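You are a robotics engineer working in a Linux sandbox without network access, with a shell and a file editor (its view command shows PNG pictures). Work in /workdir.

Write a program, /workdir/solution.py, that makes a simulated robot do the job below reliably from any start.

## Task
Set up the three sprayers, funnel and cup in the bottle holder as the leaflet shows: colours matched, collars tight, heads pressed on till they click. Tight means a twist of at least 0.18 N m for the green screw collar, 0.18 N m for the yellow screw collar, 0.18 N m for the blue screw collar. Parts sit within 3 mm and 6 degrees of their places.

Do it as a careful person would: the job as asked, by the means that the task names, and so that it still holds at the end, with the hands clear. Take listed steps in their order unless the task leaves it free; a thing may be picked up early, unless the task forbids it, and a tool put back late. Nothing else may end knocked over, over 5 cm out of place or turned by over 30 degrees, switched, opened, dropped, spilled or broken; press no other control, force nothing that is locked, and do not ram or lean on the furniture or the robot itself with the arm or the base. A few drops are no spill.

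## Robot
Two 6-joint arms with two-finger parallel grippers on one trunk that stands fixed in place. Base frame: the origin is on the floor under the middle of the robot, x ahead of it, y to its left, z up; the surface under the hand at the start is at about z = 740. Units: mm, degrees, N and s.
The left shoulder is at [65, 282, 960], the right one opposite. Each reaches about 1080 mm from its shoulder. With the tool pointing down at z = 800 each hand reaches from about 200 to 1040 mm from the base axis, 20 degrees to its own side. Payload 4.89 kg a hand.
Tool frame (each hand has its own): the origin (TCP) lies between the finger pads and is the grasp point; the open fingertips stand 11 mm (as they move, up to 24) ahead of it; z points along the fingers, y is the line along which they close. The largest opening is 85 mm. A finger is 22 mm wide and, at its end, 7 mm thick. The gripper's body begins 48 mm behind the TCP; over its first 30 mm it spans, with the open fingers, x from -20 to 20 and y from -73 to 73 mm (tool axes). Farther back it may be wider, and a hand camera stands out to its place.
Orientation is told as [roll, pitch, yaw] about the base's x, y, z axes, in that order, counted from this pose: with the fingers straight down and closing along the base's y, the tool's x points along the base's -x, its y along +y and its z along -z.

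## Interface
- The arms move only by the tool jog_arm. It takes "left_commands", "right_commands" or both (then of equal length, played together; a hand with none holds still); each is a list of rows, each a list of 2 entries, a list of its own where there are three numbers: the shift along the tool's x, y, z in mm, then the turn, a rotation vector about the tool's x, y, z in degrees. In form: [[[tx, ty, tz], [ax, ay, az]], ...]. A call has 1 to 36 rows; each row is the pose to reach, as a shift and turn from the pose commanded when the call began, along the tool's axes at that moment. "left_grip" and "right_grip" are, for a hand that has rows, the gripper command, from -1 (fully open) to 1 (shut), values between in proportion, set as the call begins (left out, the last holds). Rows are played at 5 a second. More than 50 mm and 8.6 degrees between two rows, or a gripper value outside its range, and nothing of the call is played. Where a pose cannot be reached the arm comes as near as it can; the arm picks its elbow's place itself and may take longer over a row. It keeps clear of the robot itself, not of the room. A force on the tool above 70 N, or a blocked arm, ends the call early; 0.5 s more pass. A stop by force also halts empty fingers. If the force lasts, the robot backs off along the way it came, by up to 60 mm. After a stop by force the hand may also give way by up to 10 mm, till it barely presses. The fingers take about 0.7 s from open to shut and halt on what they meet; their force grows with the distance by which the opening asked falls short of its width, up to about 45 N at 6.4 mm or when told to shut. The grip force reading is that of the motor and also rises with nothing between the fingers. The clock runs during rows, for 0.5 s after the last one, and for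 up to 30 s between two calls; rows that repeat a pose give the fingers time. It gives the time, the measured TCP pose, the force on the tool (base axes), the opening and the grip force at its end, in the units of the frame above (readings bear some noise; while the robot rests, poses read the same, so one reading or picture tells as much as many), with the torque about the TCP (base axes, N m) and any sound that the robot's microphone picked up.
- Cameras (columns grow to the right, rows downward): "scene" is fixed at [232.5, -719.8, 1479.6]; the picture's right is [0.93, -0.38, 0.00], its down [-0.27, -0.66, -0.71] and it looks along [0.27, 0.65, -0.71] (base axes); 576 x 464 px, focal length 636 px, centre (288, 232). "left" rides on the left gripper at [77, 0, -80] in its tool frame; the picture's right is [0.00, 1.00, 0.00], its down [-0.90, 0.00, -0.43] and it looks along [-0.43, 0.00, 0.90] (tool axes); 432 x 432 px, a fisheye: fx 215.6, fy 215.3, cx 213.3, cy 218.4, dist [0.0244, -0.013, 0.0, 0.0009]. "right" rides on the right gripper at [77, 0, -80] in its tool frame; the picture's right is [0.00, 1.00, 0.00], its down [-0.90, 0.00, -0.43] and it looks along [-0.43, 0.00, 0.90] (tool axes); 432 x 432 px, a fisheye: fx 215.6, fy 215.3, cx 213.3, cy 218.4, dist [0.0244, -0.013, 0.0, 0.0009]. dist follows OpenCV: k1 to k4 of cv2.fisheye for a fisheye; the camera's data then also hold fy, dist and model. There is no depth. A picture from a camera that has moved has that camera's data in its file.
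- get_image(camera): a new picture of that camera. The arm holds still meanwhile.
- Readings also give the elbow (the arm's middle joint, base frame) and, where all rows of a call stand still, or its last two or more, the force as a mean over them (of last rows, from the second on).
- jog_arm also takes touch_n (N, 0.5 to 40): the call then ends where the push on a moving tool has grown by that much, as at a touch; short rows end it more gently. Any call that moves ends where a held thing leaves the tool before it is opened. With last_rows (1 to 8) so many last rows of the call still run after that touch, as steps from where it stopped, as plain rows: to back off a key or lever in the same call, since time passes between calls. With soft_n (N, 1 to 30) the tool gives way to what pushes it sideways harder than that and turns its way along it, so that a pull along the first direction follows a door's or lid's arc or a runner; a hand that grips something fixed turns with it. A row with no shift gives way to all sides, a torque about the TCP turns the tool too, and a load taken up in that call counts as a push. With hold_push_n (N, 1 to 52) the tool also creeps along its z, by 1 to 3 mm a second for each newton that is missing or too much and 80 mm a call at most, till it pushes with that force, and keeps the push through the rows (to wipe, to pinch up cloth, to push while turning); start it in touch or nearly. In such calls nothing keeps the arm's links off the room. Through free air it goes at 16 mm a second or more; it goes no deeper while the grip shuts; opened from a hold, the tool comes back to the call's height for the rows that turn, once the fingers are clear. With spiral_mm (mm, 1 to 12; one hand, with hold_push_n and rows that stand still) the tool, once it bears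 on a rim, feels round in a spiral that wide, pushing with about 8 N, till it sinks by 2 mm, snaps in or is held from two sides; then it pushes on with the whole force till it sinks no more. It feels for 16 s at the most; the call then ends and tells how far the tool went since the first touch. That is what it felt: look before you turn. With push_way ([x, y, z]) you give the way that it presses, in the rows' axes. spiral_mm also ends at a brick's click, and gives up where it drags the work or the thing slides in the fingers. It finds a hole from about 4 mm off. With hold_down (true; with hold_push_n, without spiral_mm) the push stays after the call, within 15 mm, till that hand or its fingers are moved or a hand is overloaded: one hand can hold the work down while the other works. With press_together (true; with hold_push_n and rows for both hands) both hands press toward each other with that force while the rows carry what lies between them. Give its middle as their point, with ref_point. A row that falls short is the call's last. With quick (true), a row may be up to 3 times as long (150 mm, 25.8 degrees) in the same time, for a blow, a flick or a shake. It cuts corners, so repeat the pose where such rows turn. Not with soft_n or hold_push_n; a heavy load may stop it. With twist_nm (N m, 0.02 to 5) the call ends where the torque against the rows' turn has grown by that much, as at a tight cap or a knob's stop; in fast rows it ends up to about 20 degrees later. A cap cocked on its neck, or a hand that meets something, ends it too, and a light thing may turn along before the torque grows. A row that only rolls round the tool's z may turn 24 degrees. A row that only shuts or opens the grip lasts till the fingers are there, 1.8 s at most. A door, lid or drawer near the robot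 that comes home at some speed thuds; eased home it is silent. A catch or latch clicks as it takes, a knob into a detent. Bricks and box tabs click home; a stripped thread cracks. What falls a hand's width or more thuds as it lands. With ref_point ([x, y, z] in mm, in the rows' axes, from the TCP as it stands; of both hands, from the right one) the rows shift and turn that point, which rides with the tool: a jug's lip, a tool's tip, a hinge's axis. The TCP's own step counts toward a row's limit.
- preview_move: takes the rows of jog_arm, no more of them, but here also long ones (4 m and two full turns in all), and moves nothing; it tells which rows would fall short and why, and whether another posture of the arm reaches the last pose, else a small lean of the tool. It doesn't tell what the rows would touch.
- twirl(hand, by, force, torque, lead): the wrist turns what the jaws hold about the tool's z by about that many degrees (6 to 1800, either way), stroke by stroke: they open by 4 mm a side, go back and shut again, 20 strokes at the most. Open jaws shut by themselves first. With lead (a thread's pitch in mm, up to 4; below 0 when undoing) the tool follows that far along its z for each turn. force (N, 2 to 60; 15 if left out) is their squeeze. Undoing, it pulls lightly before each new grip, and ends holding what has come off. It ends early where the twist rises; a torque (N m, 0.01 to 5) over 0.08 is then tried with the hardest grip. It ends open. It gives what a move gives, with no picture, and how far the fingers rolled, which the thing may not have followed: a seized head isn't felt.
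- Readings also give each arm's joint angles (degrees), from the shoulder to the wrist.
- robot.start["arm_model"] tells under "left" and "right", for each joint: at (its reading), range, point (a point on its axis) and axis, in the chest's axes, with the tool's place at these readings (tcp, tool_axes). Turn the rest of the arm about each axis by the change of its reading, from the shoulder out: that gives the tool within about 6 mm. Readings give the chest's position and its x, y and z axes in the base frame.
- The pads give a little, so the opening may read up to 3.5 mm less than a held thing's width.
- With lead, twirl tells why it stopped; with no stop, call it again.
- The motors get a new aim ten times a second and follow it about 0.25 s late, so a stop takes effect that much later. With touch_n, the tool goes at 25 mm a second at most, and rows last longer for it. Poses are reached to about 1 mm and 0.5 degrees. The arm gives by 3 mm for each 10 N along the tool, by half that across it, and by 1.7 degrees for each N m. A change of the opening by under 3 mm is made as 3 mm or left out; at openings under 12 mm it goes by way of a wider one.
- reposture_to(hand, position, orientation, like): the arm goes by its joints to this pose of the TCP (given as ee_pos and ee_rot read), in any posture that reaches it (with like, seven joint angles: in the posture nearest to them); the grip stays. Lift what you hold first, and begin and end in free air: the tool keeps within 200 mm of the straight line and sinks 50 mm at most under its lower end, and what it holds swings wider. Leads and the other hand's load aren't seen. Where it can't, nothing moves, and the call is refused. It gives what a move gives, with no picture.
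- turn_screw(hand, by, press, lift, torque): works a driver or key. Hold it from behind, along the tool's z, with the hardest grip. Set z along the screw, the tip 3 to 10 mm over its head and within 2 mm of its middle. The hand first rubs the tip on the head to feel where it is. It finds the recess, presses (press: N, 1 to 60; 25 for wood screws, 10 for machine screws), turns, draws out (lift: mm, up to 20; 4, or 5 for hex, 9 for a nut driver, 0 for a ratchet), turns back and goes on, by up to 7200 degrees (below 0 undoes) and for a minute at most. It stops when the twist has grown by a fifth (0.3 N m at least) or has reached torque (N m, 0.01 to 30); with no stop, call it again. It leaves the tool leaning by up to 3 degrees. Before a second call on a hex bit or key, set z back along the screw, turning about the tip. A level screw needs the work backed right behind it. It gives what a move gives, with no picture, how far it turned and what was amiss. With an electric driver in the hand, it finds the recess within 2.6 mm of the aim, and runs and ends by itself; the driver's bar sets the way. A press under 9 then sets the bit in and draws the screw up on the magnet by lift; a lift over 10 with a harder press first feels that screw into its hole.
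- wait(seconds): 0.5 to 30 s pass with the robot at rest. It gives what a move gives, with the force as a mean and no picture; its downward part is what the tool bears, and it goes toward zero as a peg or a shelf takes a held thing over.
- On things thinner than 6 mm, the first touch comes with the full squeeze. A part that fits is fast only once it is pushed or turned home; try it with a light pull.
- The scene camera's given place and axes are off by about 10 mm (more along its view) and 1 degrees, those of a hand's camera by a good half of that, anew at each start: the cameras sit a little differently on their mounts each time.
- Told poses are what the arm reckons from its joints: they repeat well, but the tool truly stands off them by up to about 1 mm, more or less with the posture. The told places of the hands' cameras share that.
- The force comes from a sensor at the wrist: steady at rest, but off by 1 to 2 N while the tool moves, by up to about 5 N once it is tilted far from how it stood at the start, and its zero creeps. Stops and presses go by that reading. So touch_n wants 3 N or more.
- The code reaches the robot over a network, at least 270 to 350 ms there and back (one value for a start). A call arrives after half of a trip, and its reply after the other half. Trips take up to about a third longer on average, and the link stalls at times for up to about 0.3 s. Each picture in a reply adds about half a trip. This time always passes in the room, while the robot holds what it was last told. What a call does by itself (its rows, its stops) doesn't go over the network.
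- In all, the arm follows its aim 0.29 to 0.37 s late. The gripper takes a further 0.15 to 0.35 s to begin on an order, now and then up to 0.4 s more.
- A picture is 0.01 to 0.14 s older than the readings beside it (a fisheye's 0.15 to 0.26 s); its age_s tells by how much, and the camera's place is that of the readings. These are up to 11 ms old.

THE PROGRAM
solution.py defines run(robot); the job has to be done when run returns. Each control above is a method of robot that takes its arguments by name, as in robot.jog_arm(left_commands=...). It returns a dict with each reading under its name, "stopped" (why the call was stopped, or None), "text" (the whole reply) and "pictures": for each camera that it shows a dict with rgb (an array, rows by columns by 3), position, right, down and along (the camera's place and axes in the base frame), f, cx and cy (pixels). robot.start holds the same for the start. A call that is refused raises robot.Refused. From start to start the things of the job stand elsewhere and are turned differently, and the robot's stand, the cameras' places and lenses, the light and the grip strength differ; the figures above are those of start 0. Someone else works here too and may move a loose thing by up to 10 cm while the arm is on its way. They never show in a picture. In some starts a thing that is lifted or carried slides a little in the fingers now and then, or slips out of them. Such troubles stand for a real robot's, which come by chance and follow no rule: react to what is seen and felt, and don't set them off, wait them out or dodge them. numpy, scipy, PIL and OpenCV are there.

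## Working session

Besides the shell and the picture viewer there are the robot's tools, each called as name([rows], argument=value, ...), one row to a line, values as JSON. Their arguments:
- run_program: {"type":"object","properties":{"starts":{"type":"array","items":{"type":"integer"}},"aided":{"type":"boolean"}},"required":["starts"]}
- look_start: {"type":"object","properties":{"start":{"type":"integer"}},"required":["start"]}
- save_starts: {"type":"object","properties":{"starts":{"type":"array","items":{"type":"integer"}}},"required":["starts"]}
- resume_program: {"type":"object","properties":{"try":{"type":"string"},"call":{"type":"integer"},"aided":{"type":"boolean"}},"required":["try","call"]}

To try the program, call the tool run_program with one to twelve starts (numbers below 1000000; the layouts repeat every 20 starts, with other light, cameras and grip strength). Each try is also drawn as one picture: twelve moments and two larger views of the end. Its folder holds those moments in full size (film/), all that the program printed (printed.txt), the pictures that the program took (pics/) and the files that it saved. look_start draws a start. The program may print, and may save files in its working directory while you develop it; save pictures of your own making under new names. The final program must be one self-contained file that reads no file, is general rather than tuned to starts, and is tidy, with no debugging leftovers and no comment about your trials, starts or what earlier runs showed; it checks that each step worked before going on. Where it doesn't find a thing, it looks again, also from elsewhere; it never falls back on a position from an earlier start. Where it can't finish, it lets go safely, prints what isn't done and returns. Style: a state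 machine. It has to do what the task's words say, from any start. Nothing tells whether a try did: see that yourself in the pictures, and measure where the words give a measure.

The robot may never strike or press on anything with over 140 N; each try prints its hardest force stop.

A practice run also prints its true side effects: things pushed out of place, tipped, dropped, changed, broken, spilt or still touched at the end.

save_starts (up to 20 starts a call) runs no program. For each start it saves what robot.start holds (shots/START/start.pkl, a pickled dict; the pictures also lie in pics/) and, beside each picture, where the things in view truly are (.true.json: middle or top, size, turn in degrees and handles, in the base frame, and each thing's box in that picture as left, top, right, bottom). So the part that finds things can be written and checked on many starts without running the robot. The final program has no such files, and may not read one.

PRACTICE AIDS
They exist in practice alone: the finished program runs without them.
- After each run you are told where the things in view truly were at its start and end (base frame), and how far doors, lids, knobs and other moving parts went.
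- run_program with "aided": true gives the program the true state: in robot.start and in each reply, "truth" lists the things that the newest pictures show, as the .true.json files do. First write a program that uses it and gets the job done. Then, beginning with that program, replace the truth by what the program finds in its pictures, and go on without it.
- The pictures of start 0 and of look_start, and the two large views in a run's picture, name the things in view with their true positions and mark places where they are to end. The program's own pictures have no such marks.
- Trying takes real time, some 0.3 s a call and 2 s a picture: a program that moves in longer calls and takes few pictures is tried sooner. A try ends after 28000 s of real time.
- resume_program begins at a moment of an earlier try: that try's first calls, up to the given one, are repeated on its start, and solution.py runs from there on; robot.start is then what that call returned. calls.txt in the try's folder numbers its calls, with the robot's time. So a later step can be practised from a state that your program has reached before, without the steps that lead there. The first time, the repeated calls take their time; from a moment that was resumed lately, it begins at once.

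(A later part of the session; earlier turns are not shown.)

```bash
cd /workdir; cat dev/src/35_search.py; cat dev/build.sh dev/trace.py dev/drop1.py dev/short.py dev/story.py
```

```text
WORK_LOW, WORK_HIGH = np.array([220.0, -620.0]), np.array([1080.0, 620.0])


class ColourVolume:
    """How much each cell over a piece of the table has each colour, on average over the views."""

    CELL = 3.0
    LEVELS = (3, 8, 15, 22, 31, 40, 48, 56, 68, 80, 96, 118)

    def __init__(self, views, low, high):
        self.xs, self.ys = (np.arange(a, b, self.CELL) for a, b in zip(low, high))
        self.middle = np.add(low, high) / 2
        total = np.zeros((len(self.LEVELS), len(self.xs), len(self.ys), DARK + 2), np.float32)
        cells = table_grid(self.xs, self.ys)
        for view in views:
            shares = view.shares()
            for layer, level in zip(total, self.LEVELS):
                layer += view.sample(shares, view.project(cells + level * Z))
        self.shares = np.ascontiguousarray(np.moveaxis(total[..., :-1] / (total[..., -1:] + 0.2), -1, 0))

    def match(self, shape, rest):
        """For each cell, how well the shape, resting there, is filled and not surrounded by its colours."""
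        middle = apply(rest, shape.centre)
        steps = self.CELL * np.arange(-(shape.radius // self.CELL) - 4, shape.radius // self.CELL + 5)
        cells = np.stack(np.meshgrid(middle[0] + steps, middle[1] + steps, self.LEVELS, indexing="ij"), -1)
        local = apply(invert(rest), cells.reshape(-1, 3))
        near = np.all((local > shape.points.min(axis=0) - 12) & (local < shape.points.max(axis=0) + 12), axis=1)
        score = np.ones(self.shares.shape[2:], np.float32)
        for colour in set(shape.colours) & set(HUES) or set(shape.colours):
            gaps = np.full(len(local), np.inf)
            gaps[near] = shape.gap(local[near], shape.colours == colour)
            inside, around = gaps < 0.5, (gaps > 3) & (gaps < 10)
            kernel = (inside / max(inside.sum(), 1) - around / max(around.sum(), 1)).reshape(cells.shape[:3]).astype(np.float32)
            score = np.minimum(score, sum(cv2.filter2D(layer, -1, kernel[..., k], borderType=cv2.BORDER_CONSTANT)
                                          for k, layer in enumerate(self.shares[colour]) if kernel[..., k].any()))
        return score

    def candidates(self, shape, rests, places, each=1):
        """At each of the places that suit the shape's colours best, the poses in which it suits them best."""
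        scores = np.stack([self.match(shape, rest) for rest in rests])
        best = scores.max(axis=0)
        peaks = np.argwhere((best == ndimage.maximum_filter(best, 9)) & (best > max(0.3 * best.max(), 0.02)))
        poses = []
        for peak in sorted(peaks, key=lambda peak: -best[tuple(peak)])[:places]:
            low = np.maximum(peak - 6, 0)
            window = scores[:, low[0]:peak[0] + 7, low[1]:peak[1] + 7]
            for index in np.argsort(-window.max(axis=(1, 2)))[:each]:
                i, j = low + np.unravel_index(window[index].argmax(), window[index].shape)
                middle = apply(rests[index], shape.centre)
                poses.append(shifted(rests[index], (self.xs[i] - middle[0], self.ys[j] - middle[1], TABLE)))
        return poses


class StrayColours:
    """Where, around a point, the views show a shape's colours although no known thing accounts for them."""

    CELL, SIZE = 3.0, np.array([130, 130, 76])

    def __init__(self, shape, views, known, around):
        colours = list(dict.fromkeys(shape.colours))[:2]
        self.origin = np.append(around - self.CELL * self.SIZE[:2] / 2, TABLE - 12)
        cells = self.origin + self.CELL * np.indices(self.SIZE).reshape(3, self.SIZE[0], -1).transpose(1, 2, 0)
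        total = 0
        for view in views:
            (depth, expected), shares, pixels = view.expected(known), view.shares(), view.project(cells)
            explained = shares[..., colours] * (expected[..., None] == colours)
            visible = view.sample(depth, pixels) + 3 > np.linalg.norm(cells - view.eye, axis=2)
            total += view.sample(np.dstack([shares[..., colours] - explained, shares[..., -1:] - explained]), pixels) * visible[..., None]
        self.shares = (total[..., :len(colours)] / (total[..., len(colours):] + 0.7)).reshape(*self.SIZE, -1)
        self.shares[:, :, :4] = 0

        cloud = np.random.default_rng(0).uniform(shape.points.min(axis=0) - 9, shape.points.max(axis=0) + 9, (9000, 3))
        gaps = [shape.gap(cloud, shape.colours == colour) for colour in colours]
        terms = [(cloud[gaps[0] < 0][:250], 0, 1.0), (cloud[np.abs(gaps[0] - 5.5) < 3][:250], 0, -1.0)]
        terms += [(cloud[gap < 0][:100], 1, 0.4) for gap in gaps[1:]]
        self.middle = terms[0][0].mean(axis=0)
        self.probes = np.vstack([points for points, _, _ in terms]) - self.middle
        self.layers, self.weights = np.array([(layer, weight / len(points)) for points, layer, weight in terms for _ in points]).T

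    def match(self, middles, rotations):
        """How well the shape is filled, and not surrounded, by those colours in each of these poses."""
        points = middles[:, None] + self.probes @ rotations.transpose(0, 2, 1)
        index = np.clip(np.round((points - self.origin) / self.CELL).astype(int), 0, self.SIZE - 1)
        return self.shares[(*np.moveaxis(index, 2, 0), self.layers.astype(int))] @ self.weights

    def candidates(self, sides, count=200):
        """Distinct poses, at any height and angle, that match well, the best first; random ones are improved step by step."""
        random = np.random.default_rng(0)
        lumps = ndimage.gaussian_filter(self.shares[..., 0].astype(float), 2).ravel() ** 4 + 1e-12
        cells = np.unravel_index(random.choice(len(lumps), 50 * count, p=lumps / lumps.sum()), self.SIZE)
        middles, rotations = self.origin + self.CELL * np.column_stack(cells), Rotation.random(50 * count, random).as_matrix()
        scores = self.match(middles, rotations)
        middles, rotations, scores = (array[np.argsort(-scores)[:count]] for array in (middles, rotations, scores))
        for size in np.geomspace(4, 0.7, 250):
            trial = middles + random.normal(0, size, (count, 3)), turn(random.normal(0, 3 * size, (count, 3))) @ rotations
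            better = (tried := self.match(*trial)) > scores
            middles[better], rotations[better], scores[better] = trial[0][better], trial[1][better], tried[better]
        order = np.argsort(-scores)
        features = np.column_stack([middles / 10, 3 * rotations[:, :, 2], 3 * rotations[:, :, 0] * bool(sides)])[order]
        distinct = np.sort(np.unique(features.round(), axis=0, return_index=True)[1])
        return [frame(middles[k] - rotations[k] @ self.middle, rotations[k]) for k in order[distinct]]


class Clutter:
    """The room that things of other jobs may take up, as distances on a grid.

    Whatever hides the plain table from all the views may be in the way.
    """

    CELL, LAYER, TOP = 4.0, 8.0, 280.0

    def __init__(self, views, known):
        cells = table_grid(np.arange(WORK_LOW[0], WORK_HIGH[0], self.CELL), np.arange(-700, 700, self.CELL))
        self.origin, self.step = cells[0, 0], np.array([self.CELL, self.CELL, self.LAYER])
        bares = [view.bare() for view in views]

        def seen_through(height):
            return sum(view.sample(bare, view.project(cells + height * Z)) for view, bare in zip(views, bares)) >= 1.5

        bare, seen = seen_through(0), sum(view.sample(view.clear(known), view.project(cells)) for view in views) > 2.5
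        on_table = ndimage.binary_erosion(bare.sum(axis=1) > 20, iterations=8)
        hidden = seen & ~bare & on_table[:, None]
        for thing in known:
            footprint = cv2.convexHull(self.index(apply(thing.pose, thing.shape.points))[:, 1::-1].astype(np.int32))
            covered = cv2.fillConvexPoly(np.zeros(hidden.shape, np.uint8), footprint, 1)
            hidden &= ndimage.distance_transform_edt(covered == 0) * self.CELL > 22
        layers = [ndimage.binary_opening(hidden, np.ones((7, 7)))]
        for height in np.arange(self.LAYER, self.TOP, self.LAYER):
            layers.append(layers[-1] & ~seen_through(height))
        taken = np.dstack(layers)
        self.distances = (ndimage.distance_transform_edt(~taken, self.step)
                          - ndimage.distance_transform_edt(taken, self.step)).astype(np.float32)

    def index(self, points):
        return (points - self.origin) / self.step

    def gap(self, points, limit):
        return min(ndimage.map_coordinates(self.distances, self.index(points).T, order=1, cval=limit).min(), limit)
#!/bin/bash
# build.sh [trace|final] [extra files]
cd /workdir; cat dev/src/*.py > dev/lib.py
if [ "$1" = trace ]; then shift; cat dev/lib.py dev/trace.py "$@" > solution.py; fi
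if [ "$1" = final ]; then cp dev/lib.py solution.py; fi


# ---- development only: logs calls, states and the errors against the truth
import pickle, time, re as _re
np.set_printoptions(precision=1,suppress=True,linewidth=200)
LOG=open('log.txt','w'); _print=print
def print(*a,**k):
    _print(*a,**k)
    if not k: _print('   PRINT',*a,file=LOG)
def log(*a): print(*a,file=LOG,flush=True)
def ps(T): return np.round(T[:3,3],1),np.round(turn_vector(T[:3,:3]),1)
def tname(p): return {'funnel':'small red funnel','cup':'dosing cup'}.get(p.name,'dip tube' if getattr(p,'kind',None) is TUBES else p.name)
class Spy:
    def __init__(s,r): s.r=r; s.start=r.start; s.Refused=r.Refused; s.n=0; s.truth=r.start.get('truth'); s.pics=[]; s.job=None
    def __getattr__(s,name):
        f=getattr(s.r,name)
        def g(**k):
            r=f(**k); s.n+=1
            if r.get('truth'): s.truth=r['truth']
            if name=='get_image':
                h=k['camera']; a=[a for a in s.job.arms if a.side==h][0]
                s.pics.append(dict(n=s.n,side=h,picture=r['pictures'][h],opening=a.opening,truth=r.get('truth'),state=s.state,part=getattr(s.job.part,'name',None),held=s.job.held))
                log('   #%d picture %d'%(s.n,len(s.pics)-1),h)
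            elif name!='preview_move':
                h=k.get('hand') or ('left' if 'left_commands' in k else 'right')
                o={a:b for a,b in k.items() if 'commands' not in a and a not in('hand','push_way')}
                extra=[l for l in r['text'].split('\n') if l.strip() and 'joints allow' not in l and not l.startswith(('left_','right_','chest','time','truth'))]
                log('   #%d'%s.n,name,h,len(k.get(h+'_commands',[])),o,'t',r['time'],r[h+'_ee_pos'],r[h+'_ee_rot'],'F',r[h+'_contact_force'],'T',r[h+'_torque'],'op',r[h+'_opening'],' | '.join(extra)[:420])
            return r
        return g
def true_of(spy,p):
    c=[t for t in spy.truth or [] if t['name']==tname(p)]
    if not c or p.pose is None: return None
    return min(c,key=lambda t:np.linalg.norm(np.array(t['centre'])-p.middle))
def run(robot):
    spy=Spy(robot); job=Job(spy); spy.job=job; state=State.SURVEY; t0=time.process_time()
    if 'prepare' in globals(): state=prepare(job,spy) or state
    try:
        while state is not State.DONE:
            spy.state=state.name; log(state.name,getattr(job.part,'name',''),'cpu %.0f'%(time.process_time()-t0))
            was=state; n=len(spy.pics); state=job.step(state)
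            p=job.part
            if was is State.CHOOSE and state is State.APPROACH:
                log('   plan',p.name,round(job.plan.cost,2),job.plan.arm.side,'pick',(p.pose@job.plan.grasp)[:3,3],'hold',np.round(job.plan.hold.middle),round(job.plan.hold.width),'leans',[round(angle_between((T@job.plan.grasp)[:3,2],-Z)) for T in (p.pose,job.plan.goal)],'place',job.plan.place.cost,job.plan.goal[:3,3],'tilt',round(angle_between(p.pose[:3,2],Z)))
            if p is not None and len(spy.pics)>n:
                t=true_of(spy,p)
                if t: log('   believed',p.name,p.middle,'tilt %.0f'%angle_between(p.pose[:3,2],Z),'MISSING'*bool(p.missing),'truth',t['centre'],t.get('foot_top_z'),'yaw',t.get('yaw'),'tilt',t.get('tilt'))
            if state is State.CHOOSE:
                pickle.dump(dict(n=spy.n,cams={a.side:(a.camera.correction,a.camera.table_tint) for a in job.arms},
                    things={t.name:(t.pose,t.missing,getattr(t,'done',None)) for t in [job.world.holder]+job.world.stands+job.world.parts},leaflets=[l.pose for l in job.world.leaflets],pegs=[l.pose for l in job.world.pegs]),open('state%03d.pkl'%spy.n,'wb'))
    finally:
        pickle.dump(spy.pics,open('pics.pkl','wb'))

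# ---- practice only: opens the fingers on the way, so that recovery from a fall can be practised
DROP_CHANCE={FUNNELS:.1,CUPS:.15,BOTTLES:.08,RINGS:.15,TUBES:.3,COLLARS:.35,HEADS:.6}
SEED=3
def prepare(job,spy):
    rng=np.random.default_rng(SEED+int(spy.start['left_ee_pos'][0]*10)); carry=job.carry; dropped=set()
    def dropping():
        arm,part=job.arm,job.part
        if part in dropped or part.tries>1 or rng.random()>DROP_CHANCE[part.kind]: return carry()
        dropped.add(part)
        arm.go(shifted(arm.aim,30*Z),step=12)
        goals=plan_route(job.world,arm,job.over_goal(job.plan.place.depth+14),part,job.held); poses=[]
        for a,b in zip([arm.aim]+goals,goals):
            n=int(max(distance_between(a,b)/(25,6.5)))+1; poses+=[blend(a,b,k/n) for k in range(1,n+1)]
        k=int(rng.uniform(0.45,1)*(len(poses)-2)) if rng.random()<.6 else len(poses); poses.append(shifted(poses[-1],(*rng.normal(0,2,2),0)))
        if k: arm.go(*poses[:k],step=26)
        if job.holding(): arm.go(*poses[k:k+5],step=26,opening=min(job.plan.hold.width+8,85))
        log('DROPPED',part.name,'%d/%d'%(k,len(poses)),(arm.pose@job.held)[:3,3])
        return job.lost()
    job.carry=dropping
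    for name in ('choose','search','tighten'):
        def guarded(f=getattr(job,name)):
            try: return f()
            except GiveUp as e:
                print('GAVE UP',e); p=job.part; order=[k for ks in LEAFLET_STEPS for k in ks]
                job.world.parts=[q for q in job.world.parts if not(q is p or p.colour is not None and q.colour==p.colour and order.index(q.kind)>order.index(p.kind))]
                return State.CHOOSE
        setattr(job,name,guarded)
import sys,re
# short.py log [from] [to] : compact view
L=open(sys.argv[1]).read().split('\n'); a=int(sys.argv[2]) if len(sys.argv)>2 else 0; b=int(sys.argv[3]) if len(sys.argv)>3 else 10**9; n=0
for l in L:
    m=re.match(r'\s+#(\d+)',l)
    if m: n=int(m.group(1))
    if a<=n<=b:
        l=l.replace('jog_arm ','').replace('the force on the tool changed by as much as was asked','TOUCH').replace("'",'').replace(', ',',')
        l=re.sub(r"; the commanded pose now lies on the row.s line[^|]*",'',l.replace('rows line',"row's line")); l=re.sub(r' T \[[^\]]*\]','',l) if 'twirl' not in l else l
        l=re.sub(r'(left|right) joints allow[^\]]*\]','',l); l=re.sub(r'stopped in row \d+ \(\w+ hand\): ','STOP ',l); l=re.sub(r'(\.\d\d)\d+',r'\1',l)
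        print(l[:400])
# story.py RUN "part name" [from]: what happened to a part
import sys,re
L=open(sys.argv[1]+'/log.txt').read().split('\n'); name=sys.argv[2]; a=int(sys.argv[3]) if len(sys.argv)>3 else 0; n=0; cur=''; st=''; last=None
for l in L:
    m=re.match(r'\s+#(\d+)',l)
    if m: n=int(m.group(1))
    if re.match(r'[A-Z]{4}',l) and not l.startswith('DROPPED'): st=l.split()[0]; cur=l
    if n<a: continue
    if name in l and re.match(r'\s+(plan|PRINT)|DROPPED',l) or name in l and 'believed' in l and st in('SEARCH','CHECK','ALIGN','APPROACH') or name in cur and m and ('stopped' in l or 'heard' in l or 'short' in l) :
        l=l.replace(name,'').replace(', ',','); l=re.sub(r' +',' ',l); l=re.sub(r'\] \[[0-9.,]+\] yaw','] yaw',l)
        if m: l=re.sub(r"\{.*?\} t [0-9.]+",'',l); l=re.sub(r' T \[[^\]]*\]','',l); l=re.sub(r'stopped in row \d+ \(\w+ hand\): ','STOP ',l); l=l.replace('the force on the tool changed by as much as was asked','TOUCH'); l=re.sub(r'; the commanded.*','',l)
        print(n,st[:5],l[:190])
```

```bash
cd /workdir/dev; python short.py ../runs/021_start4/log.txt 305 332
```

```text
   #305 left 4 {} t 932.2 [678.5,49.3,956.4] [-0.1,0.1,-15.0] F [0.6,-0.2,-1.0] op 47.5 
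CHECK yellow screw collar cpu 220
   #306 picture 104 left
   believed yellow screw collar [677.6  49.2 881.6] tilt 0  truth [680.0,49.0,880.0] [863.0,898.0] yaw 173.0 tilt 0
CHOOSE yellow screw collar cpu 220
TIGHTEN yellow screw collar cpu 220
   #307 left 4 {left_grip: -0.12} t 934.5 [677.7,49.4,927.8] [-0.1,0.1,-15.1] F [-0.1,-0.6,-0.1] op 47.5 
   #308 left 8 {touch_n: 6} t 937.1 [677.7,49.2,893.0] [-0.1,0.1,-15.1] F [0.4,-0.4,-0.7] op 47.5 
   #309 twirl left 0 {by: 1400,force: 15,torque: 0.25,lead: 3.0} t 998.9 [679.5,49.6,887.7] [-0.4,-0.2,-42.8] F [-0.1,0.1,-0.1] T [-0.03,-0.03,0.02] op 48.4 fingers rolled: 730.0 | strokes: 7 | stopped: the twist at the wrist rose to the torque asked for
   #310 left 2 {left_grip: -0.12} t 1000.3 [679.5,49.6,887.7] [-0.4,-0.2,-42.8] F [-0.1,-0.2,0.0] op 48.4 
   #311 left 4 {} t 1002.0 [679.6,49.5,952.6] [-0.4,-0.2,-42.8] F [0.5,-0.4,-1.0] op 48.4 
   #312 picture 105 left
   believed yellow screw collar [678.   49.6 874.6] tilt 0  truth [680.0,50.0,874.0] [857.0,892.0] yaw 154.0 tilt 0
CHOOSE yellow screw collar cpu 221
   plan blue screw collar 0.14 left pick [433.   92.5 768.2] hold [ 0  0 14] 33 leans [0,0] place 0.0 [678.7 -40.1 864. ] tilt 0
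APPROACH blue screw collar cpu 221
   #313 left 15 {left_grip: -0.12} t 1006.5 [432.3,91.9,833.4] [-0.1,0.1,-30.0] F [0.5,0.1,-0.5] op 48.4 
   #314 picture 106 left
   believed blue screw collar [433.4  92.7 757.4] tilt 0  truth [434.0,93.0,757.0] [740.0,775.0] yaw -148.0 tilt 0
GRIP blue screw collar cpu 221
   #315 left 14 {touch_n: 6} t 1010.7 [434.0,92.4,769.1] [-0.1,0.1,-30.0] F [0.0,0.0,-0.4] op 48.4 
   #316 left 2 {left_grip: 1.0} t 1012.6 [433.9,92.4,769.0] [-0.1,0.0,-30.0] F [0.4,-0.1,-0.1] op 32.8 
   #317 picture 107 left
   believed blue screw collar [433.4  92.7 757.4] tilt 0  truth [435.0,93.0,758.0] [740.0,775.0] yaw -148.0 tilt 0
CARRY blue screw collar cpu 221
   #318 left 3 {} t 1014.7 [433.5,92.7,798.5] [-0.1,0.1,-30.0] F [0.1,-0.1,-0.3] op 32.8 
   #319 left 16 {} t 1018.9 [679.5,-40.1,920.2] [-0.1,-0.3,-30.0] F [0.6,-0.2,-0.7] op 32.8 
ALIGN blue screw collar cpu 221
   #320 picture 108 left
   believed blue screw collar [678.6 -39.6 908.7] tilt 0  truth [680.0,-40.0,909.0] [891.0,926.0] yaw -148.0 tilt 0
INSERT blue screw collar cpu 221
   #321 left 10 {touch_n: 6} t 1022.0 [677.4,-40.1,902.5] [-0.1,0.2,-30.0] F [0.4,-0.1,-1.0] op 32.8 STOP TOUCH
   #322 left 5 {hold_push_n: 9,spiral_mm: 5} t 1040.2 [675.9,-45.1,890.8] [1.4,-0.4,-31.2] F [5.7,5.8,7.4] op 32.8 the left tool went since the first touch: [-1.4,-5.0,-0.9]
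RELEASE blue screw collar cpu 221
   #323 left 2 {left_grip: -0.12} t 1042.3 [675.7,-45.1,891.1] [1.5,-0.4,-31.2] F [0.4,-0.1,-0.4] op 48.0 
   #324 left 4 {} t 1044.2 [673.9,-45.9,951.8] [0.2,0.2,-31.2] F [-0.2,-0.1,-0.7] op 47.5 
CHECK blue screw collar cpu 221
   #325 picture 109 left
   believed blue screw collar [676.4 -40.  881.6] tilt 0 MISSING truth [708.0,-171.0,757.0] [729.0,786.0] yaw 178.0 tilt 116
CHOOSE blue screw collar cpu 221
SEARCH blue screw collar cpu 221
   #326 left 19 {} t 1049.5 [704.3,8.4,938.7] [0.3,-14.9,-120.0] F [1.0,-1.7,-0.2] op 48.0 
   #327 picture 110 left
   #328 left 16 {} t 1054.1 [637.8,-1.2,939.3] [-0.2,-15.1,-45.1] F [0.3,0.1,-0.5] op 48.0 
   #329 picture 111 left
   #330 left 19 {} t 1059.3 [636.8,-79.2,938.7] [0.2,-15.1,45.1] F [-0.2,0.4,-0.9] op 48.0 
   #331 picture 112 left
   #332 left 15 {} t 1063.8 [703.5,-87.9,938.7] [0.1,-14.8,119.9] F [-0.3,-0.4,-0.9] op 48.0 
```

```bash
cd /workdir; cat dev/pics.py dev/rl.py; ls runs/021_start4 | head -80
```

```text
# pics.py RUN cols n n n... : montage of the program's own pictures
import sys,glob,cv2,numpy as np
run,cols=sys.argv[1],int(sys.argv[2]); ims=[]
for n in sys.argv[3:]:
    f=glob.glob('%s/pics/%03d_*.png'%(run,int(n)))
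    if not f: continue
    im=cv2.imread(f[0]); cv2.putText(im,f[0].split('/')[-1],(5,20),0,.6,(0,255,255),2); ims.append(im)
ims+=[np.zeros_like(ims[0])]*(-len(ims)%cols)
cv2.imwrite('/workdir/v/a.png',np.vstack([np.hstack(ims[k:k+cols]) for k in range(0,len(ims),cols)]))
import sys,glob,pickle,time; sys.path.insert(0,'/workdir/dev')
from lib import *
np.set_printoptions(precision=2,suppress=True,linewidth=200)
def ps(T): return np.round(T[:3,3],1),np.round(turn_vector(T[:3,:3]),1)
def tname(p): return {'funnel':'small red funnel','cup':'dosing cup'}.get(p.name,'dip tube' if getattr(p,'kind',None) is TUBES else p.name)
def load_run(d,n=None):
    """views, records, world as of the last saved state at or before call n (the first if None)"""
    R=pickle.load(open(d+'/pics.pkl','rb')); fs=sorted(glob.glob(d+'/state*.pkl'))
    f=fs[0] if n is None else [f for f in fs if int(f[-7:-4])<=n][-1]
    S=pickle.load(open(f,'rb')); cams={k:Camera(c,t,2.) for k,(c,t) in S['cams'].items()}
    V=[View(r['picture'],cams[r['side']],r['opening']) for r in R]
    W=World()
    W.parts=[p for p in W.parts if p.name in S['things']]
    for t in [W.holder]+W.stands+W.parts:
        t.pose,t.missing,done=S['things'][t.name]
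        if done is not None: t.done=done
    W.leaflets=[Thing('leaflet',LEAFLET,p,missing=False) for p in S['leaflets']]
    W.note_pegs()
    if 'pegs' in S: W.pegs=[Thing('peg',PEG,p,missing=False) for p in S['pegs']]
    return V,R,W
class Dummy:
    start={h+'_'+k:v for h in('left','right') for k,v in(('ee_pos',[450,450*(1 if h=='left' else -1),1100]),('ee_rot',[0,0,0]),('opening',85))}
def draw(v,items,scale=2,centre=None,half=None):
    im=cv2.resize(v.rgb[...,::-1],None,fx=scale,fy=scale,interpolation=cv2.INTER_CUBIC)
    for shape,pose,*col in items:
        pts,_,_=shape.outline(apply(invert(pose),v.eye),2.0)
        for q in v.project(apply(pose,pts)): cv2.circle(im,tuple(np.round((q+.5)*scale-.5).astype(int).tolist()),0,col[0] if col else (255,0,255),-1)
    if centre is not None:
        c=(v.project(np.array(centre,float))*scale).round().astype(int); h=half*scale
        im=cv2.copyMakeBorder(im,h,h,h,h,cv2.BORDER_CONSTANT); c=np.clip(c,0,432*scale); im=im[c[1]:c[1]+2*h,c[0]:c[0]+2*h]
    return im
def grid(ims,cols,path):
    ims=list(ims); ims+=[np.zeros_like(ims[0])]*(-len(ims)%cols)
    cv2.imwrite(path,np.vstack([np.hstack(ims[k:k+cols]) for k in range(0,len(ims),cols)]))
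calls.txt
film
film.png
log.txt
pics
pics.pkl
printed.txt
solution.py
state048.pkl
state060.pkl
state072.pkl
state084.pkl
state094.pkl
state111.pkl
state125.pkl
state134.pkl
state145.pkl
state153.pkl
state169.pkl
state179.pkl
state187.pkl
state199.pkl
state211.pkl
state223.pkl
state236.pkl
state250.pkl
state263.pkl
state276.pkl
state288.pkl
state294.pkl
state306.pkl
state312.pkl
state325.pkl
state342.pkl
state357.pkl
state375.pkl
state389.pkl
state407.pkl
state425.pkl
state441.pkl
state449.pkl
state522.pkl
state540.pkl
state761.pkl
state853.pkl
state868.pkl
state885.pkl
state903.pkl
state917.pkl
state935.pkl
state953.pkl
state967.pkl
```

```bash
cd /workdir; grep -n "#32[0-5] " runs/021_start4/log.txt; ls runs/021_start4/pics | sed -n 105,116p; sed -n 318,328p runs/021_start4/calls.txt | cut -c1-400; grep -h "spiral_mm" runs/0{13,14,15,18,21}_*/log.txt | sed -e 's/.*t [0-9.]* \[/[/' | cut -c1-230 | head -70
```

```text
566:   #320 picture 108 left
569:   #321 jog_arm left 10 {'touch_n': 6} t 1022.0 [677.4, -40.1, 902.5] [-0.1, 0.2, -30.0] F [0.4, -0.1, -1.0] T [0.0, 0.01, -0.01] op 32.8 stopped in row 8 (left hand): the force on the tool changed by as much as was asked; the commanded pose now lies on the row's line, as far along as the tool got
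570:   #322 jog_arm left 5 {'hold_push_n': 9, 'spiral_mm': 5} t 1040.2 [675.9, -45.1, 890.8] [1.4, -0.4, -31.2] F [5.7, 5.8, 7.4] T [0.54, -0.34, -0.03] op 32.8 the left tool went since the first touch: [-1.4, -5.0, -0.9]
572:   #323 jog_arm left 2 {'left_grip': -0.1254396248534584} t 1042.3 [675.7, -45.1, 891.1] [1.5, -0.4, -31.2] F [0.4, -0.1, -0.4] T [0.0, 0.07, 0.0] op 48.0 
573:   #324 jog_arm left 4 {} t 1044.2 [673.9, -45.9, 951.8] [0.2, 0.2, -31.2] F [-0.2, -0.1, -0.7] T [0.02, -0.03, -0.01] op 47.5 
575:   #325 picture 109 left
1043_left.json
1043_left.png
1045_left.json
1045_left.png
105_left.json
105_left.png
108_left.json
108_left.png
111_left.json
111_left.png
119_left.json
119_left.png
318 1014.7 s jog_arm
319 1018.9 s jog_arm
320 1019.2 s get_image
321 1022.0 s jog_arm
322 1040.2 s jog_arm
323 1042.3 s jog_arm
324 1044.2 s jog_arm
325 1044.5 s get_image
326 1049.5 s jog_arm
327 1049.8 s get_image
328 1054.1 s jog_arm
[686.0, 9.7, 911.1] [-0.2, -7.3, 30.3] F [-1.1, -1.1, 7.5] T [-0.17, 0.03, 0.0] op 33.2 the right tool went since the first touch: [1.5, 4.9, -0.1]
[679.9, -89.6, 833.5] [-0.1, 0.1, 0.3] F [-0.3, -0.4, 1.5] T [0.09, -0.07, 0.01] op 42.0 the left tool went since the first touch: [-0.8, 0.4, -29.8] | stopped in row 5 (left hand): it sank and bears again, or is held from two sid
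[679.7, 1.1, 838.1] [0.0, -0.7, 0.1] F [-0.4, -0.1, 1.6] T [0.02, 0.0, 0.02] op 42.0 the left tool went since the first touch: [0.2, 1.1, -29.9] | stopped in row 5 (left hand): it sank and bears again, or is held from two sides; t
[682.9, -83.9, 890.7] [-1.2, 0.8, 15.0] F [-3.5, -7.4, 9.5] T [-0.59, 0.08, 0.01] op 32.5 the right tool went since the first touch: [2.4, 5.1, -0.5]
[680.2, 0.6, 832.7] [0.0, -0.2, -0.1] F [-1.1, 1.1, 1.0] T [-0.09, -0.14, 0.02] op 42.0 the left tool went since the first touch: [-0.1, -0.1, -29.7] | stopped in row 5 (left hand): it sank and bears again, or is held from two sid
[773.6, 101.2, 890.9] [-0.3, -0.7, -14.6] F [0.3, -2.2, 8.3] T [-0.18, -0.12, 0.0] op 32.9 the left tool went since the first touch: [-4.9, 1.6, -0.6]
[778.8, 139.2, 831.8] [0.0, -0.2, 0.3] F [-1.2, -0.6, 0.8] T [0.12, -0.08, -0.02] op 42.4 the left tool went since the first touch: [-0.1, -0.6, -29.8] | stopped in row 5 (left hand): it sank and bears again, or is held from two s
[780.7, -35.2, 937.4] [-0.2, -5.2, 89.8] F [-0.6, -0.9, 5.1] T [-0.08, 0.06, 0.0] op 22.0 the right tool went since the first touch: [1.4, 4.8, 0.8]
[781.4, -35.0, 937.8] [-0.2, -5.2, 90.3] F [-1.0, -1.2, 6.7] T [-0.11, 0.02, 0.01] op 22.0 the right tool went since the first touch: [1.8, 5.1, 1.0]
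[781.6, -34.2, 929.5] [0.1, 0.1, 89.9] F [-0.9, -1.0, 8.5] T [-0.15, 0.17, -0.02] op 22.0 the right tool went since the first touch: [2.0, 4.8, -0.6]
[611.6, -56.2, 807.4] [0.6, -0.5, 15.6] F [-0.1, 1.3, 0.8] T [0.09, -0.03, 0.02] op 34.8 the right tool went since the first touch: [-1.7, -1.4, 0.3] | stopped in row 5 (right hand): it sank and bears again, or is held from two si
[680.8, -94.5, 936.8] [0.1, -3.7, 90.2] F [-1.6, -1.2, 7.0] T [-0.1, -0.05, -0.02] op 22.1 the right tool went since the first touch: [2.0, 5.1, 1.0]
[675.1, -97.9, 936.6] [-0.5, -3.4, 89.7] F [0.6, -1.6, 7.3] T [-0.01, -0.08, 0.0] op 22.1 the right tool went since the first touch: [-4.7, 1.7, 0.6]
[684.3, -102.9, 929.2] [0.0, -3.7, 90.1] F [-1.7, -1.6, 8.5] T [-0.01, 0.0, -0.01] op 22.1 the right tool went since the first touch: [4.2, -2.8, -0.6]
[680.6, -1.2, 832.5] [0.4, 0.0, 0.6] F [-1.0, -0.5, 0.7] T [0.0, -0.05, 0.0] op 42.0 the right tool went since the first touch: [-0.1, -0.3, -29.8] | stopped in row 5 (right hand): it sank and bears again, or is held from two side
[678.8, -90.4, 833.8] [0.0, -5.8, 0.2] F [-0.6, -0.9, 1.2] T [0.15, -0.01, 0.03] op 42.0 the left tool went since the first touch: [0.0, 0.7, -29.8] | stopped in row 5 (left hand): it sank and bears again, or is held from two side
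[681.7, 3.6, 891.2] [-1.3, 0.1, -30.2] F [-5.4, -6.5, 7.1] T [-0.38, 0.48, -0.01] op 32.4 the left tool went since the first touch: [1.6, 5.0, -0.5]
[676.5, -93.5, 889.6] [0.8, -0.6, -31.8] F [4.1, 1.8, 6.5] T [0.3, -0.3, -0.07] op 32.8 the left tool went since the first touch: [-3.2, -2.9, -1.0]
[600.9, 42.9, 806.7] [-0.2, -48.4, 15.3] F [-5.5, -0.6, 2.0] T [0.01, -0.81, -0.22] op 35.3 the right tool went since the first touch: [0.7, 1.1, -0.1]
[679.4, 1.3, 832.5] [0.1, 0.1, 0.1] F [-0.5, -0.2, 1.8] T [0.0, -0.1, 0.01] op 42.0 the left tool went since the first touch: [-0.7, 1.4, -29.9] | stopped in row 5 (left hand): it sank and bears again, or is held from two sides; t
[612.6, -44.7, 816.5] [-1.0, -12.1, -30.0] F [-0.7, 0.7, 1.9] T [-0.12, -0.1, 0.01] op 46.4 the left tool went since the first touch: [0.6, -1.8, -28.7] | stopped in row 5 (left hand): it sank and bears again, or is held from two 
[682.7, 91.4, 833.2] [0.0, 0.6, 1.0] F [-1.7, 0.4, 0.9] T [-0.03, -0.05, -0.01] op 42.3 the left tool went since the first touch: [1.6, 0.7, 0.3] | stopped in row 5 (left hand): it sank and bears again, or is held from two sides; 
[680.4, -0.6, 833.1] [0.0, -0.2, 0.3] F [-1.0, 0.6, 1.4] T [-0.06, -0.1, 0.02] op 42.0 the left tool went since the first touch: [-0.4, -1.2, -30.0] | stopped in row 5 (left hand): it sank and bears again, or is held from two side
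[611.7, 9.9, 816.7] [3.6, 44.0, 31.1] F [1.7, -1.8, 1.8] T [0.19, 0.2, -0.2] op 46.9 the left tool went since the first touch: [-9.2, 0.3, -30.6] | stopped in row 5 (left hand): it sank and bears again, or is held from two sides; 
[604.2, 9.9, 822.1] [-0.8, -29.5, -30.1] F [0.8, -0.6, 1.2] T [-0.05, 0.05, 0.03] op 46.4 the left tool went since the first touch: [-2.2, 2.1, -24.7] | stopped in row 5 (left hand): it sank and bears again, or is held from two si
[605.0, 9.9, 818.8] [-0.9, -30.4, -29.6] F [-0.2, 0.3, 0.9] T [-0.02, 0.01, 0.06] op 46.4 the left tool went since the first touch: [-1.4, 1.4, -27.7] | stopped in row 5 (left hand): it sank and bears again, or is held from two si
[676.8, -40.0, 832.9] [-0.1, -0.1, 0.5] F [-0.2, 0.1, 1.5] T [-0.02, -0.02, 0.01] op 42.0 the left tool went since the first touch: [-1.6, 0.3, -30.0] | stopped in row 5 (left hand): it sank and bears again, or is held from two si
[678.9, 50.7, 833.0] [0.1, 0.1, -0.1] F [0.0, 0.5, 0.6] T [-0.05, 0.03, 0.0] op 42.0 the left tool went since the first touch: [-0.3, 0.7, -29.8] | stopped in row 5 (left hand): it sank and bears again, or is held from two sides; 
[722.7, 140.3, 832.9] [-0.2, -42.5, 0.3] F [-0.6, 2.2, 1.7] T [-0.22, 0.0, -0.11] op 41.9 the left tool went since the first touch: [-0.6, -0.3, -29.6] | stopped in row 5 (left hand): it sank and bears again, or is held from two s
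[721.0, -48.6, 891.4] [0.4, -42.7, 30.1] F [-1.7, 1.8, 0.7] T [-0.07, -0.29, -0.22] op 32.4 the right tool went since the first touch: [3.7, 0.7, -13.1] | stopped in row 5 (right hand): it sank and bears again, or is held from two
[724.3, 49.1, 891.2] [-0.3, -0.5, -14.9] F [2.2, -0.8, 8.1] T [-0.03, -0.15, -0.01] op 32.4 the left tool went since the first touch: [-5.4, 0.7, -0.1]
[729.1, -50.8, 833.6] [0.3, -0.3, 0.0] F [0.1, -0.1, 1.0] T [0.02, 0.09, 0.02] op 42.2 the left tool went since the first touch: [-0.9, -0.1, -29.8] | stopped in row 5 (left hand): it sank and bears again, or is held from two side
[730.0, -139.6, 832.8] [0.4, 0.5, 0.2] F [0.3, 0.2, 1.6] T [0.01, 0.04, 0.02] op 42.5 the left tool went since the first touch: [0.0, 0.6, -29.7] | stopped in row 5 (left hand): it sank and bears again, or is held from two sides; 
[680.2, -9.2, 832.6] [0.2, -0.2, 0.0] F [-0.4, 0.2, 1.4] T [-0.03, -0.03, -0.01] op 41.7 the left tool went since the first touch: [-0.3, 0.6, -29.9] | stopped in row 5 (left hand): it sank and bears again, or is held from two sid
[681.1, -95.9, 867.3] [-0.8, 0.7, 14.8] F [-2.1, -0.6, 3.5] T [0.08, -0.14, 0.03] op 34.3 the right tool went since the first touch: [0.3, 1.4, -22.0] | stopped in row 5 (right hand): it sank and bears again, or is held from two s
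[679.6, 39.9, 833.1] [0.1, 0.0, 0.0] F [-0.3, 0.4, 1.4] T [-0.05, -0.01, 0.0] op 42.0 the left tool went since the first touch: [-0.7, -0.1, -29.8] | stopped in row 5 (left hand): it sank and bears again, or is held from two sides
[679.2, -140.1, 833.1] [0.1, 0.1, -0.1] F [0.0, 0.7, 1.8] T [-0.11, -0.06, 0.02] op 42.0 the left tool went since the first touch: [-1.2, -1.1, -29.9] | stopped in row 5 (left hand): it sank and bears again, or is held from two si
[729.4, 51.5, 832.4] [0.1, 0.1, 0.0] F [0.3, -1.6, 1.5] T [0.23, 0.06, -0.01] op 42.0 the left tool went since the first touch: [-0.8, 1.0, -29.7] | stopped in row 5 (left hand): it sank and bears again, or is held from two sides;
[728.7, 138.6, 864.3] [-0.2, -5.0, -0.9] F [-0.1, -0.9, 8.1] T [0.18, -0.07, 0.01] op 42.0 the left tool went since the first touch: [-0.9, -2.2, -0.3]
[733.2, 138.3, 865.0] [0.0, -4.8, 0.9] F [1.6, 2.4, 6.7] T [0.27, -0.27, -0.03] op 42.0 the left tool went since the first touch: [3.6, -0.9, 0.3]
[725.9, 142.3, 833.6] [-1.0, -2.7, -0.3] F [1.4, -0.7, 2.2] T [0.09, 0.05, -0.04] op 42.0 the left tool went since the first touch: [-2.8, 2.8, -31.0] | stopped in row 5 (left hand): it sank and bears again, or is held from two si
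[724.9, 47.9, 889.9] [0.7, -0.8, -14.6] F [5.8, 3.5, 10.2] T [0.34, -0.22, 0.03] op 32.8 the left tool went since the first touch: [-4.1, -2.9, -0.5]
[779.3, 89.4, 832.3] [0.3, 0.1, -0.3] F [-0.2, 0.1, 0.4] T [0.03, 0.01, 0.02] op 41.9 the left tool went since the first touch: [-0.1, -0.3, -29.7] | stopped in row 5 (left hand): it sank and bears again, or is held from two sides
[779.1, -91.3, 832.4] [-0.4, 0.3, 0.0] F [-0.4, 0.0, 0.9] T [-0.04, -0.06, -0.02] op 41.9 the right tool went since the first touch: [-0.1, -1.7, -29.8] | stopped in row 5 (right hand): it sank and bears again, or is held from two
[778.6, -90.8, 891.2] [0.0, -0.2, 15.1] F [0.7, 0.4, 1.8] T [0.0, -0.03, -0.02] op 32.8 the right tool went since the first touch: [-0.5, 0.5, -11.2] | stopped in row 5 (right hand): it sank and bears again, or is held from two si
[775.0, -1.8, 890.9] [-0.4, -0.6, 12.7] F [6.0, -0.8, 7.7] T [-0.12, -0.3, -0.32] op 32.4 the right tool went since the first touch: [-4.7, -1.9, -0.5]
[675.7, -89.5, 890.7] [-1.0, -0.2, 14.9] F [2.2, -4.1, 7.3] T [-0.14, -0.11, 0.01] op 32.1 the right tool went since the first touch: [-4.7, 1.8, -0.2]
[678.9, -88.5, 836.4] [0.1, -0.4, 0.1] F [-1.0, -0.1, 1.1] T [0.04, -0.05, -0.01] op 41.7 the left tool went since the first touch: [-1.6, 1.1, -30.0] | stopped in row 5 (left hand): it sank and bears again, or is held from two si
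[609.3, -47.5, 815.9] [0.0, -0.6, 30.6] F [-2.4, -1.1, 2.0] T [-0.06, 0.07, -0.01] op 47.7 the right tool went since the first touch: [-2.6, -1.4, 0.0] | stopped in row 5 (right hand): it sank and bears again, or is held from two 
[679.5, 90.8, 831.9] [-0.1, -0.4, -0.4] F [-0.4, -0.2, 1.3] T [0.03, 0.02, 0.0] op 42.2 the left tool went since the first touch: [0.0, 0.6, -29.7] | stopped in row 5 (left hand): it sank and bears again, or is held from two sides
[679.1, 0.4, 833.0] [-0.2, -0.1, 0.1] F [-0.4, -0.3, 1.2] T [0.05, -0.07, 0.01] op 41.4 the left tool went since the first touch: [-1.0, 0.3, -29.9] | stopped in row 5 (left hand): it sank and bears again, or is held from two side
[679.1, -39.9, 832.2] [0.1, 0.3, 0.1] F [-1.0, -0.2, 1.1] T [0.04, -0.13, 0.01] op 42.2 the left tool went since the first touch: [-0.9, -0.6, -29.8] | stopped in row 5 (left hand): it sank and bears again, or is held from two sid
[680.6, 50.1, 832.8] [0.0, 0.0, -0.1] F [-0.3, -0.1, 0.4] T [0.05, 0.0, 0.02] op 42.2 the left tool went since the first touch: [-0.2, 0.0, -29.8] | stopped in row 5 (left hand): it sank and bears again, or is held from two sides;
[678.0, -43.2, 890.1] [0.9, -0.4, -31.7] F [4.0, 3.0, 7.9] T [0.37, -0.39, -0.02] op 32.9 the left tool went since the first touch: [-1.2, -4.0, -1.4]
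[729.9, -40.5, 831.7] [0.1, -0.1, -0.1] F [0.4, 0.6, 1.2] T [-0.12, 0.0, 0.01] op 41.9 the left tool went since the first touch: [0.4, -0.8, -29.8] | stopped in row 5 (left hand): it sank and bears again, or is held from two sides
[728.7, 49.5, 891.5] [0.1, 0.3, -15.0] F [0.5, -0.1, 1.2] T [0.0, 0.07, -0.01] op 32.4 the left tool went since the first touch: [0.3, -0.8, -10.7] | stopped in row 5 (left hand): it sank and bears again, or is held from two sides
[724.2, -40.3, 889.4] [-0.3, -0.3, 12.9] F [2.1, -1.3, 7.6] T [-0.05, -0.17, -0.14] op 32.4 the right tool went since the first touch: [-4.8, 0.2, -0.9]
[678.9, 0.3, 832.9] [0.1, 0.0, -0.1] F [0.8, 1.1, 0.8] T [-0.14, 0.12, 0.0] op 41.6 the left tool went since the first touch: [-0.6, -0.7, -29.9] | stopped in row 5 (left hand): it sank and bears again, or is held from two sides; 
[675.4, -89.4, 837.2] [0.2, -3.0, 0.0] F [0.5, 0.1, 1.9] T [0.06, -0.02, 0.01] op 42.0 the left tool went since the first touch: [-4.1, 0.2, -31.7] | stopped in row 5 (left hand): it sank and bears again, or is held from two sides
[681.1, -189.0, 833.0] [0.1, 0.2, 0.1] F [-0.6, -0.2, 1.6] T [0.04, -0.08, 0.02] op 41.7 the right tool went since the first touch: [-0.1, -0.7, -29.9] | stopped in row 5 (right hand): it sank and bears again, or is held from two 
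[680.0, -139.3, 836.0] [0.0, -0.2, 0.3] F [-0.3, -0.2, 1.0] T [0.02, -0.04, 0.0] op 42.0 the left tool went since the first touch: [-0.7, 0.0, -30.0] | stopped in row 5 (left hand): it sank and bears again, or is held from two sid
[679.5, -140.3, 835.9] [0.1, -0.2, 0.1] F [0.0, -0.1, 0.8] T [0.0, 0.0, -0.02] op 42.0 the left tool went since the first touch: [-1.0, -0.9, -29.9] | stopped in row 5 (left hand): it sank and bears again, or is held from two side
[680.8, -89.7, 832.6] [0.2, -0.1, 0.1] F [-0.7, 1.0, 0.7] T [-0.1, -0.1, 0.02] op 42.0 the left tool went since the first touch: [-0.1, 0.2, -29.9] | stopped in row 5 (left hand): it sank and bears again, or is held from two sides
[779.8, 8.2, 831.5] [0.0, 0.3, 0.1] F [-1.1, 0.5, 1.4] T [0.05, -0.07, 0.0] op 42.0 the left tool went since the first touch: [-0.5, -1.6, -29.8] | stopped in row 5 (left hand): it sank and bears again, or is held from two sides; 
[774.1, 98.2, 890.5] [0.3, -0.6, -15.1] F [2.7, 1.2, 7.3] T [0.13, -0.18, -0.03] op 32.9 the left tool went since the first touch: [-5.5, -0.8, -0.5]
[706.9, 3.0, 840.2] [-0.2, -6.9, -29.8] F [2.5, -4.1, 10.1] T [0.01, -0.21, 0.01] op 46.3 the left tool went since the first touch: [-5.3, -3.1, -1.8]
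[715.0, 1.9, 834.8] [0.4, -5.8, -29.4] F [2.6, 2.5, 8.3] T [0.25, -0.1, -0.09] op 46.1 the left tool went since the first touch: [2.8, -4.5, -5.3]
[713.2, 4.9, 811.0] [0.9, -26.6, -30.7] F [-2.3, 1.0, 2.8] T [-0.08, -0.32, -0.03] op 46.1 the left tool went since the first touch: [3.6, -2.8, -28.2] | stopped in row 5 (left hand): it sank and bears again, or is held from two s
[778.1, -39.8, 832.3] [-0.2, 0.1, 0.2] F [-0.1, -0.3, 0.8] T [-0.01, 0.02, -0.01] op 42.0 the right tool went since the first touch: [-1.2, -0.8, -29.9] | stopped in row 5 (right hand): it sank and bears again, or is held from two
[679.9, -11.2, 832.4] [0.0, 0.2, 0.5] F [0.0, -0.2, 1.4] T [0.08, 0.06, 0.02] op 42.0 the left tool went since the first touch: [0.7, -0.9, -29.6] | stopped in row 5 (left hand): it sank and bears again, or is held from two sides;
```

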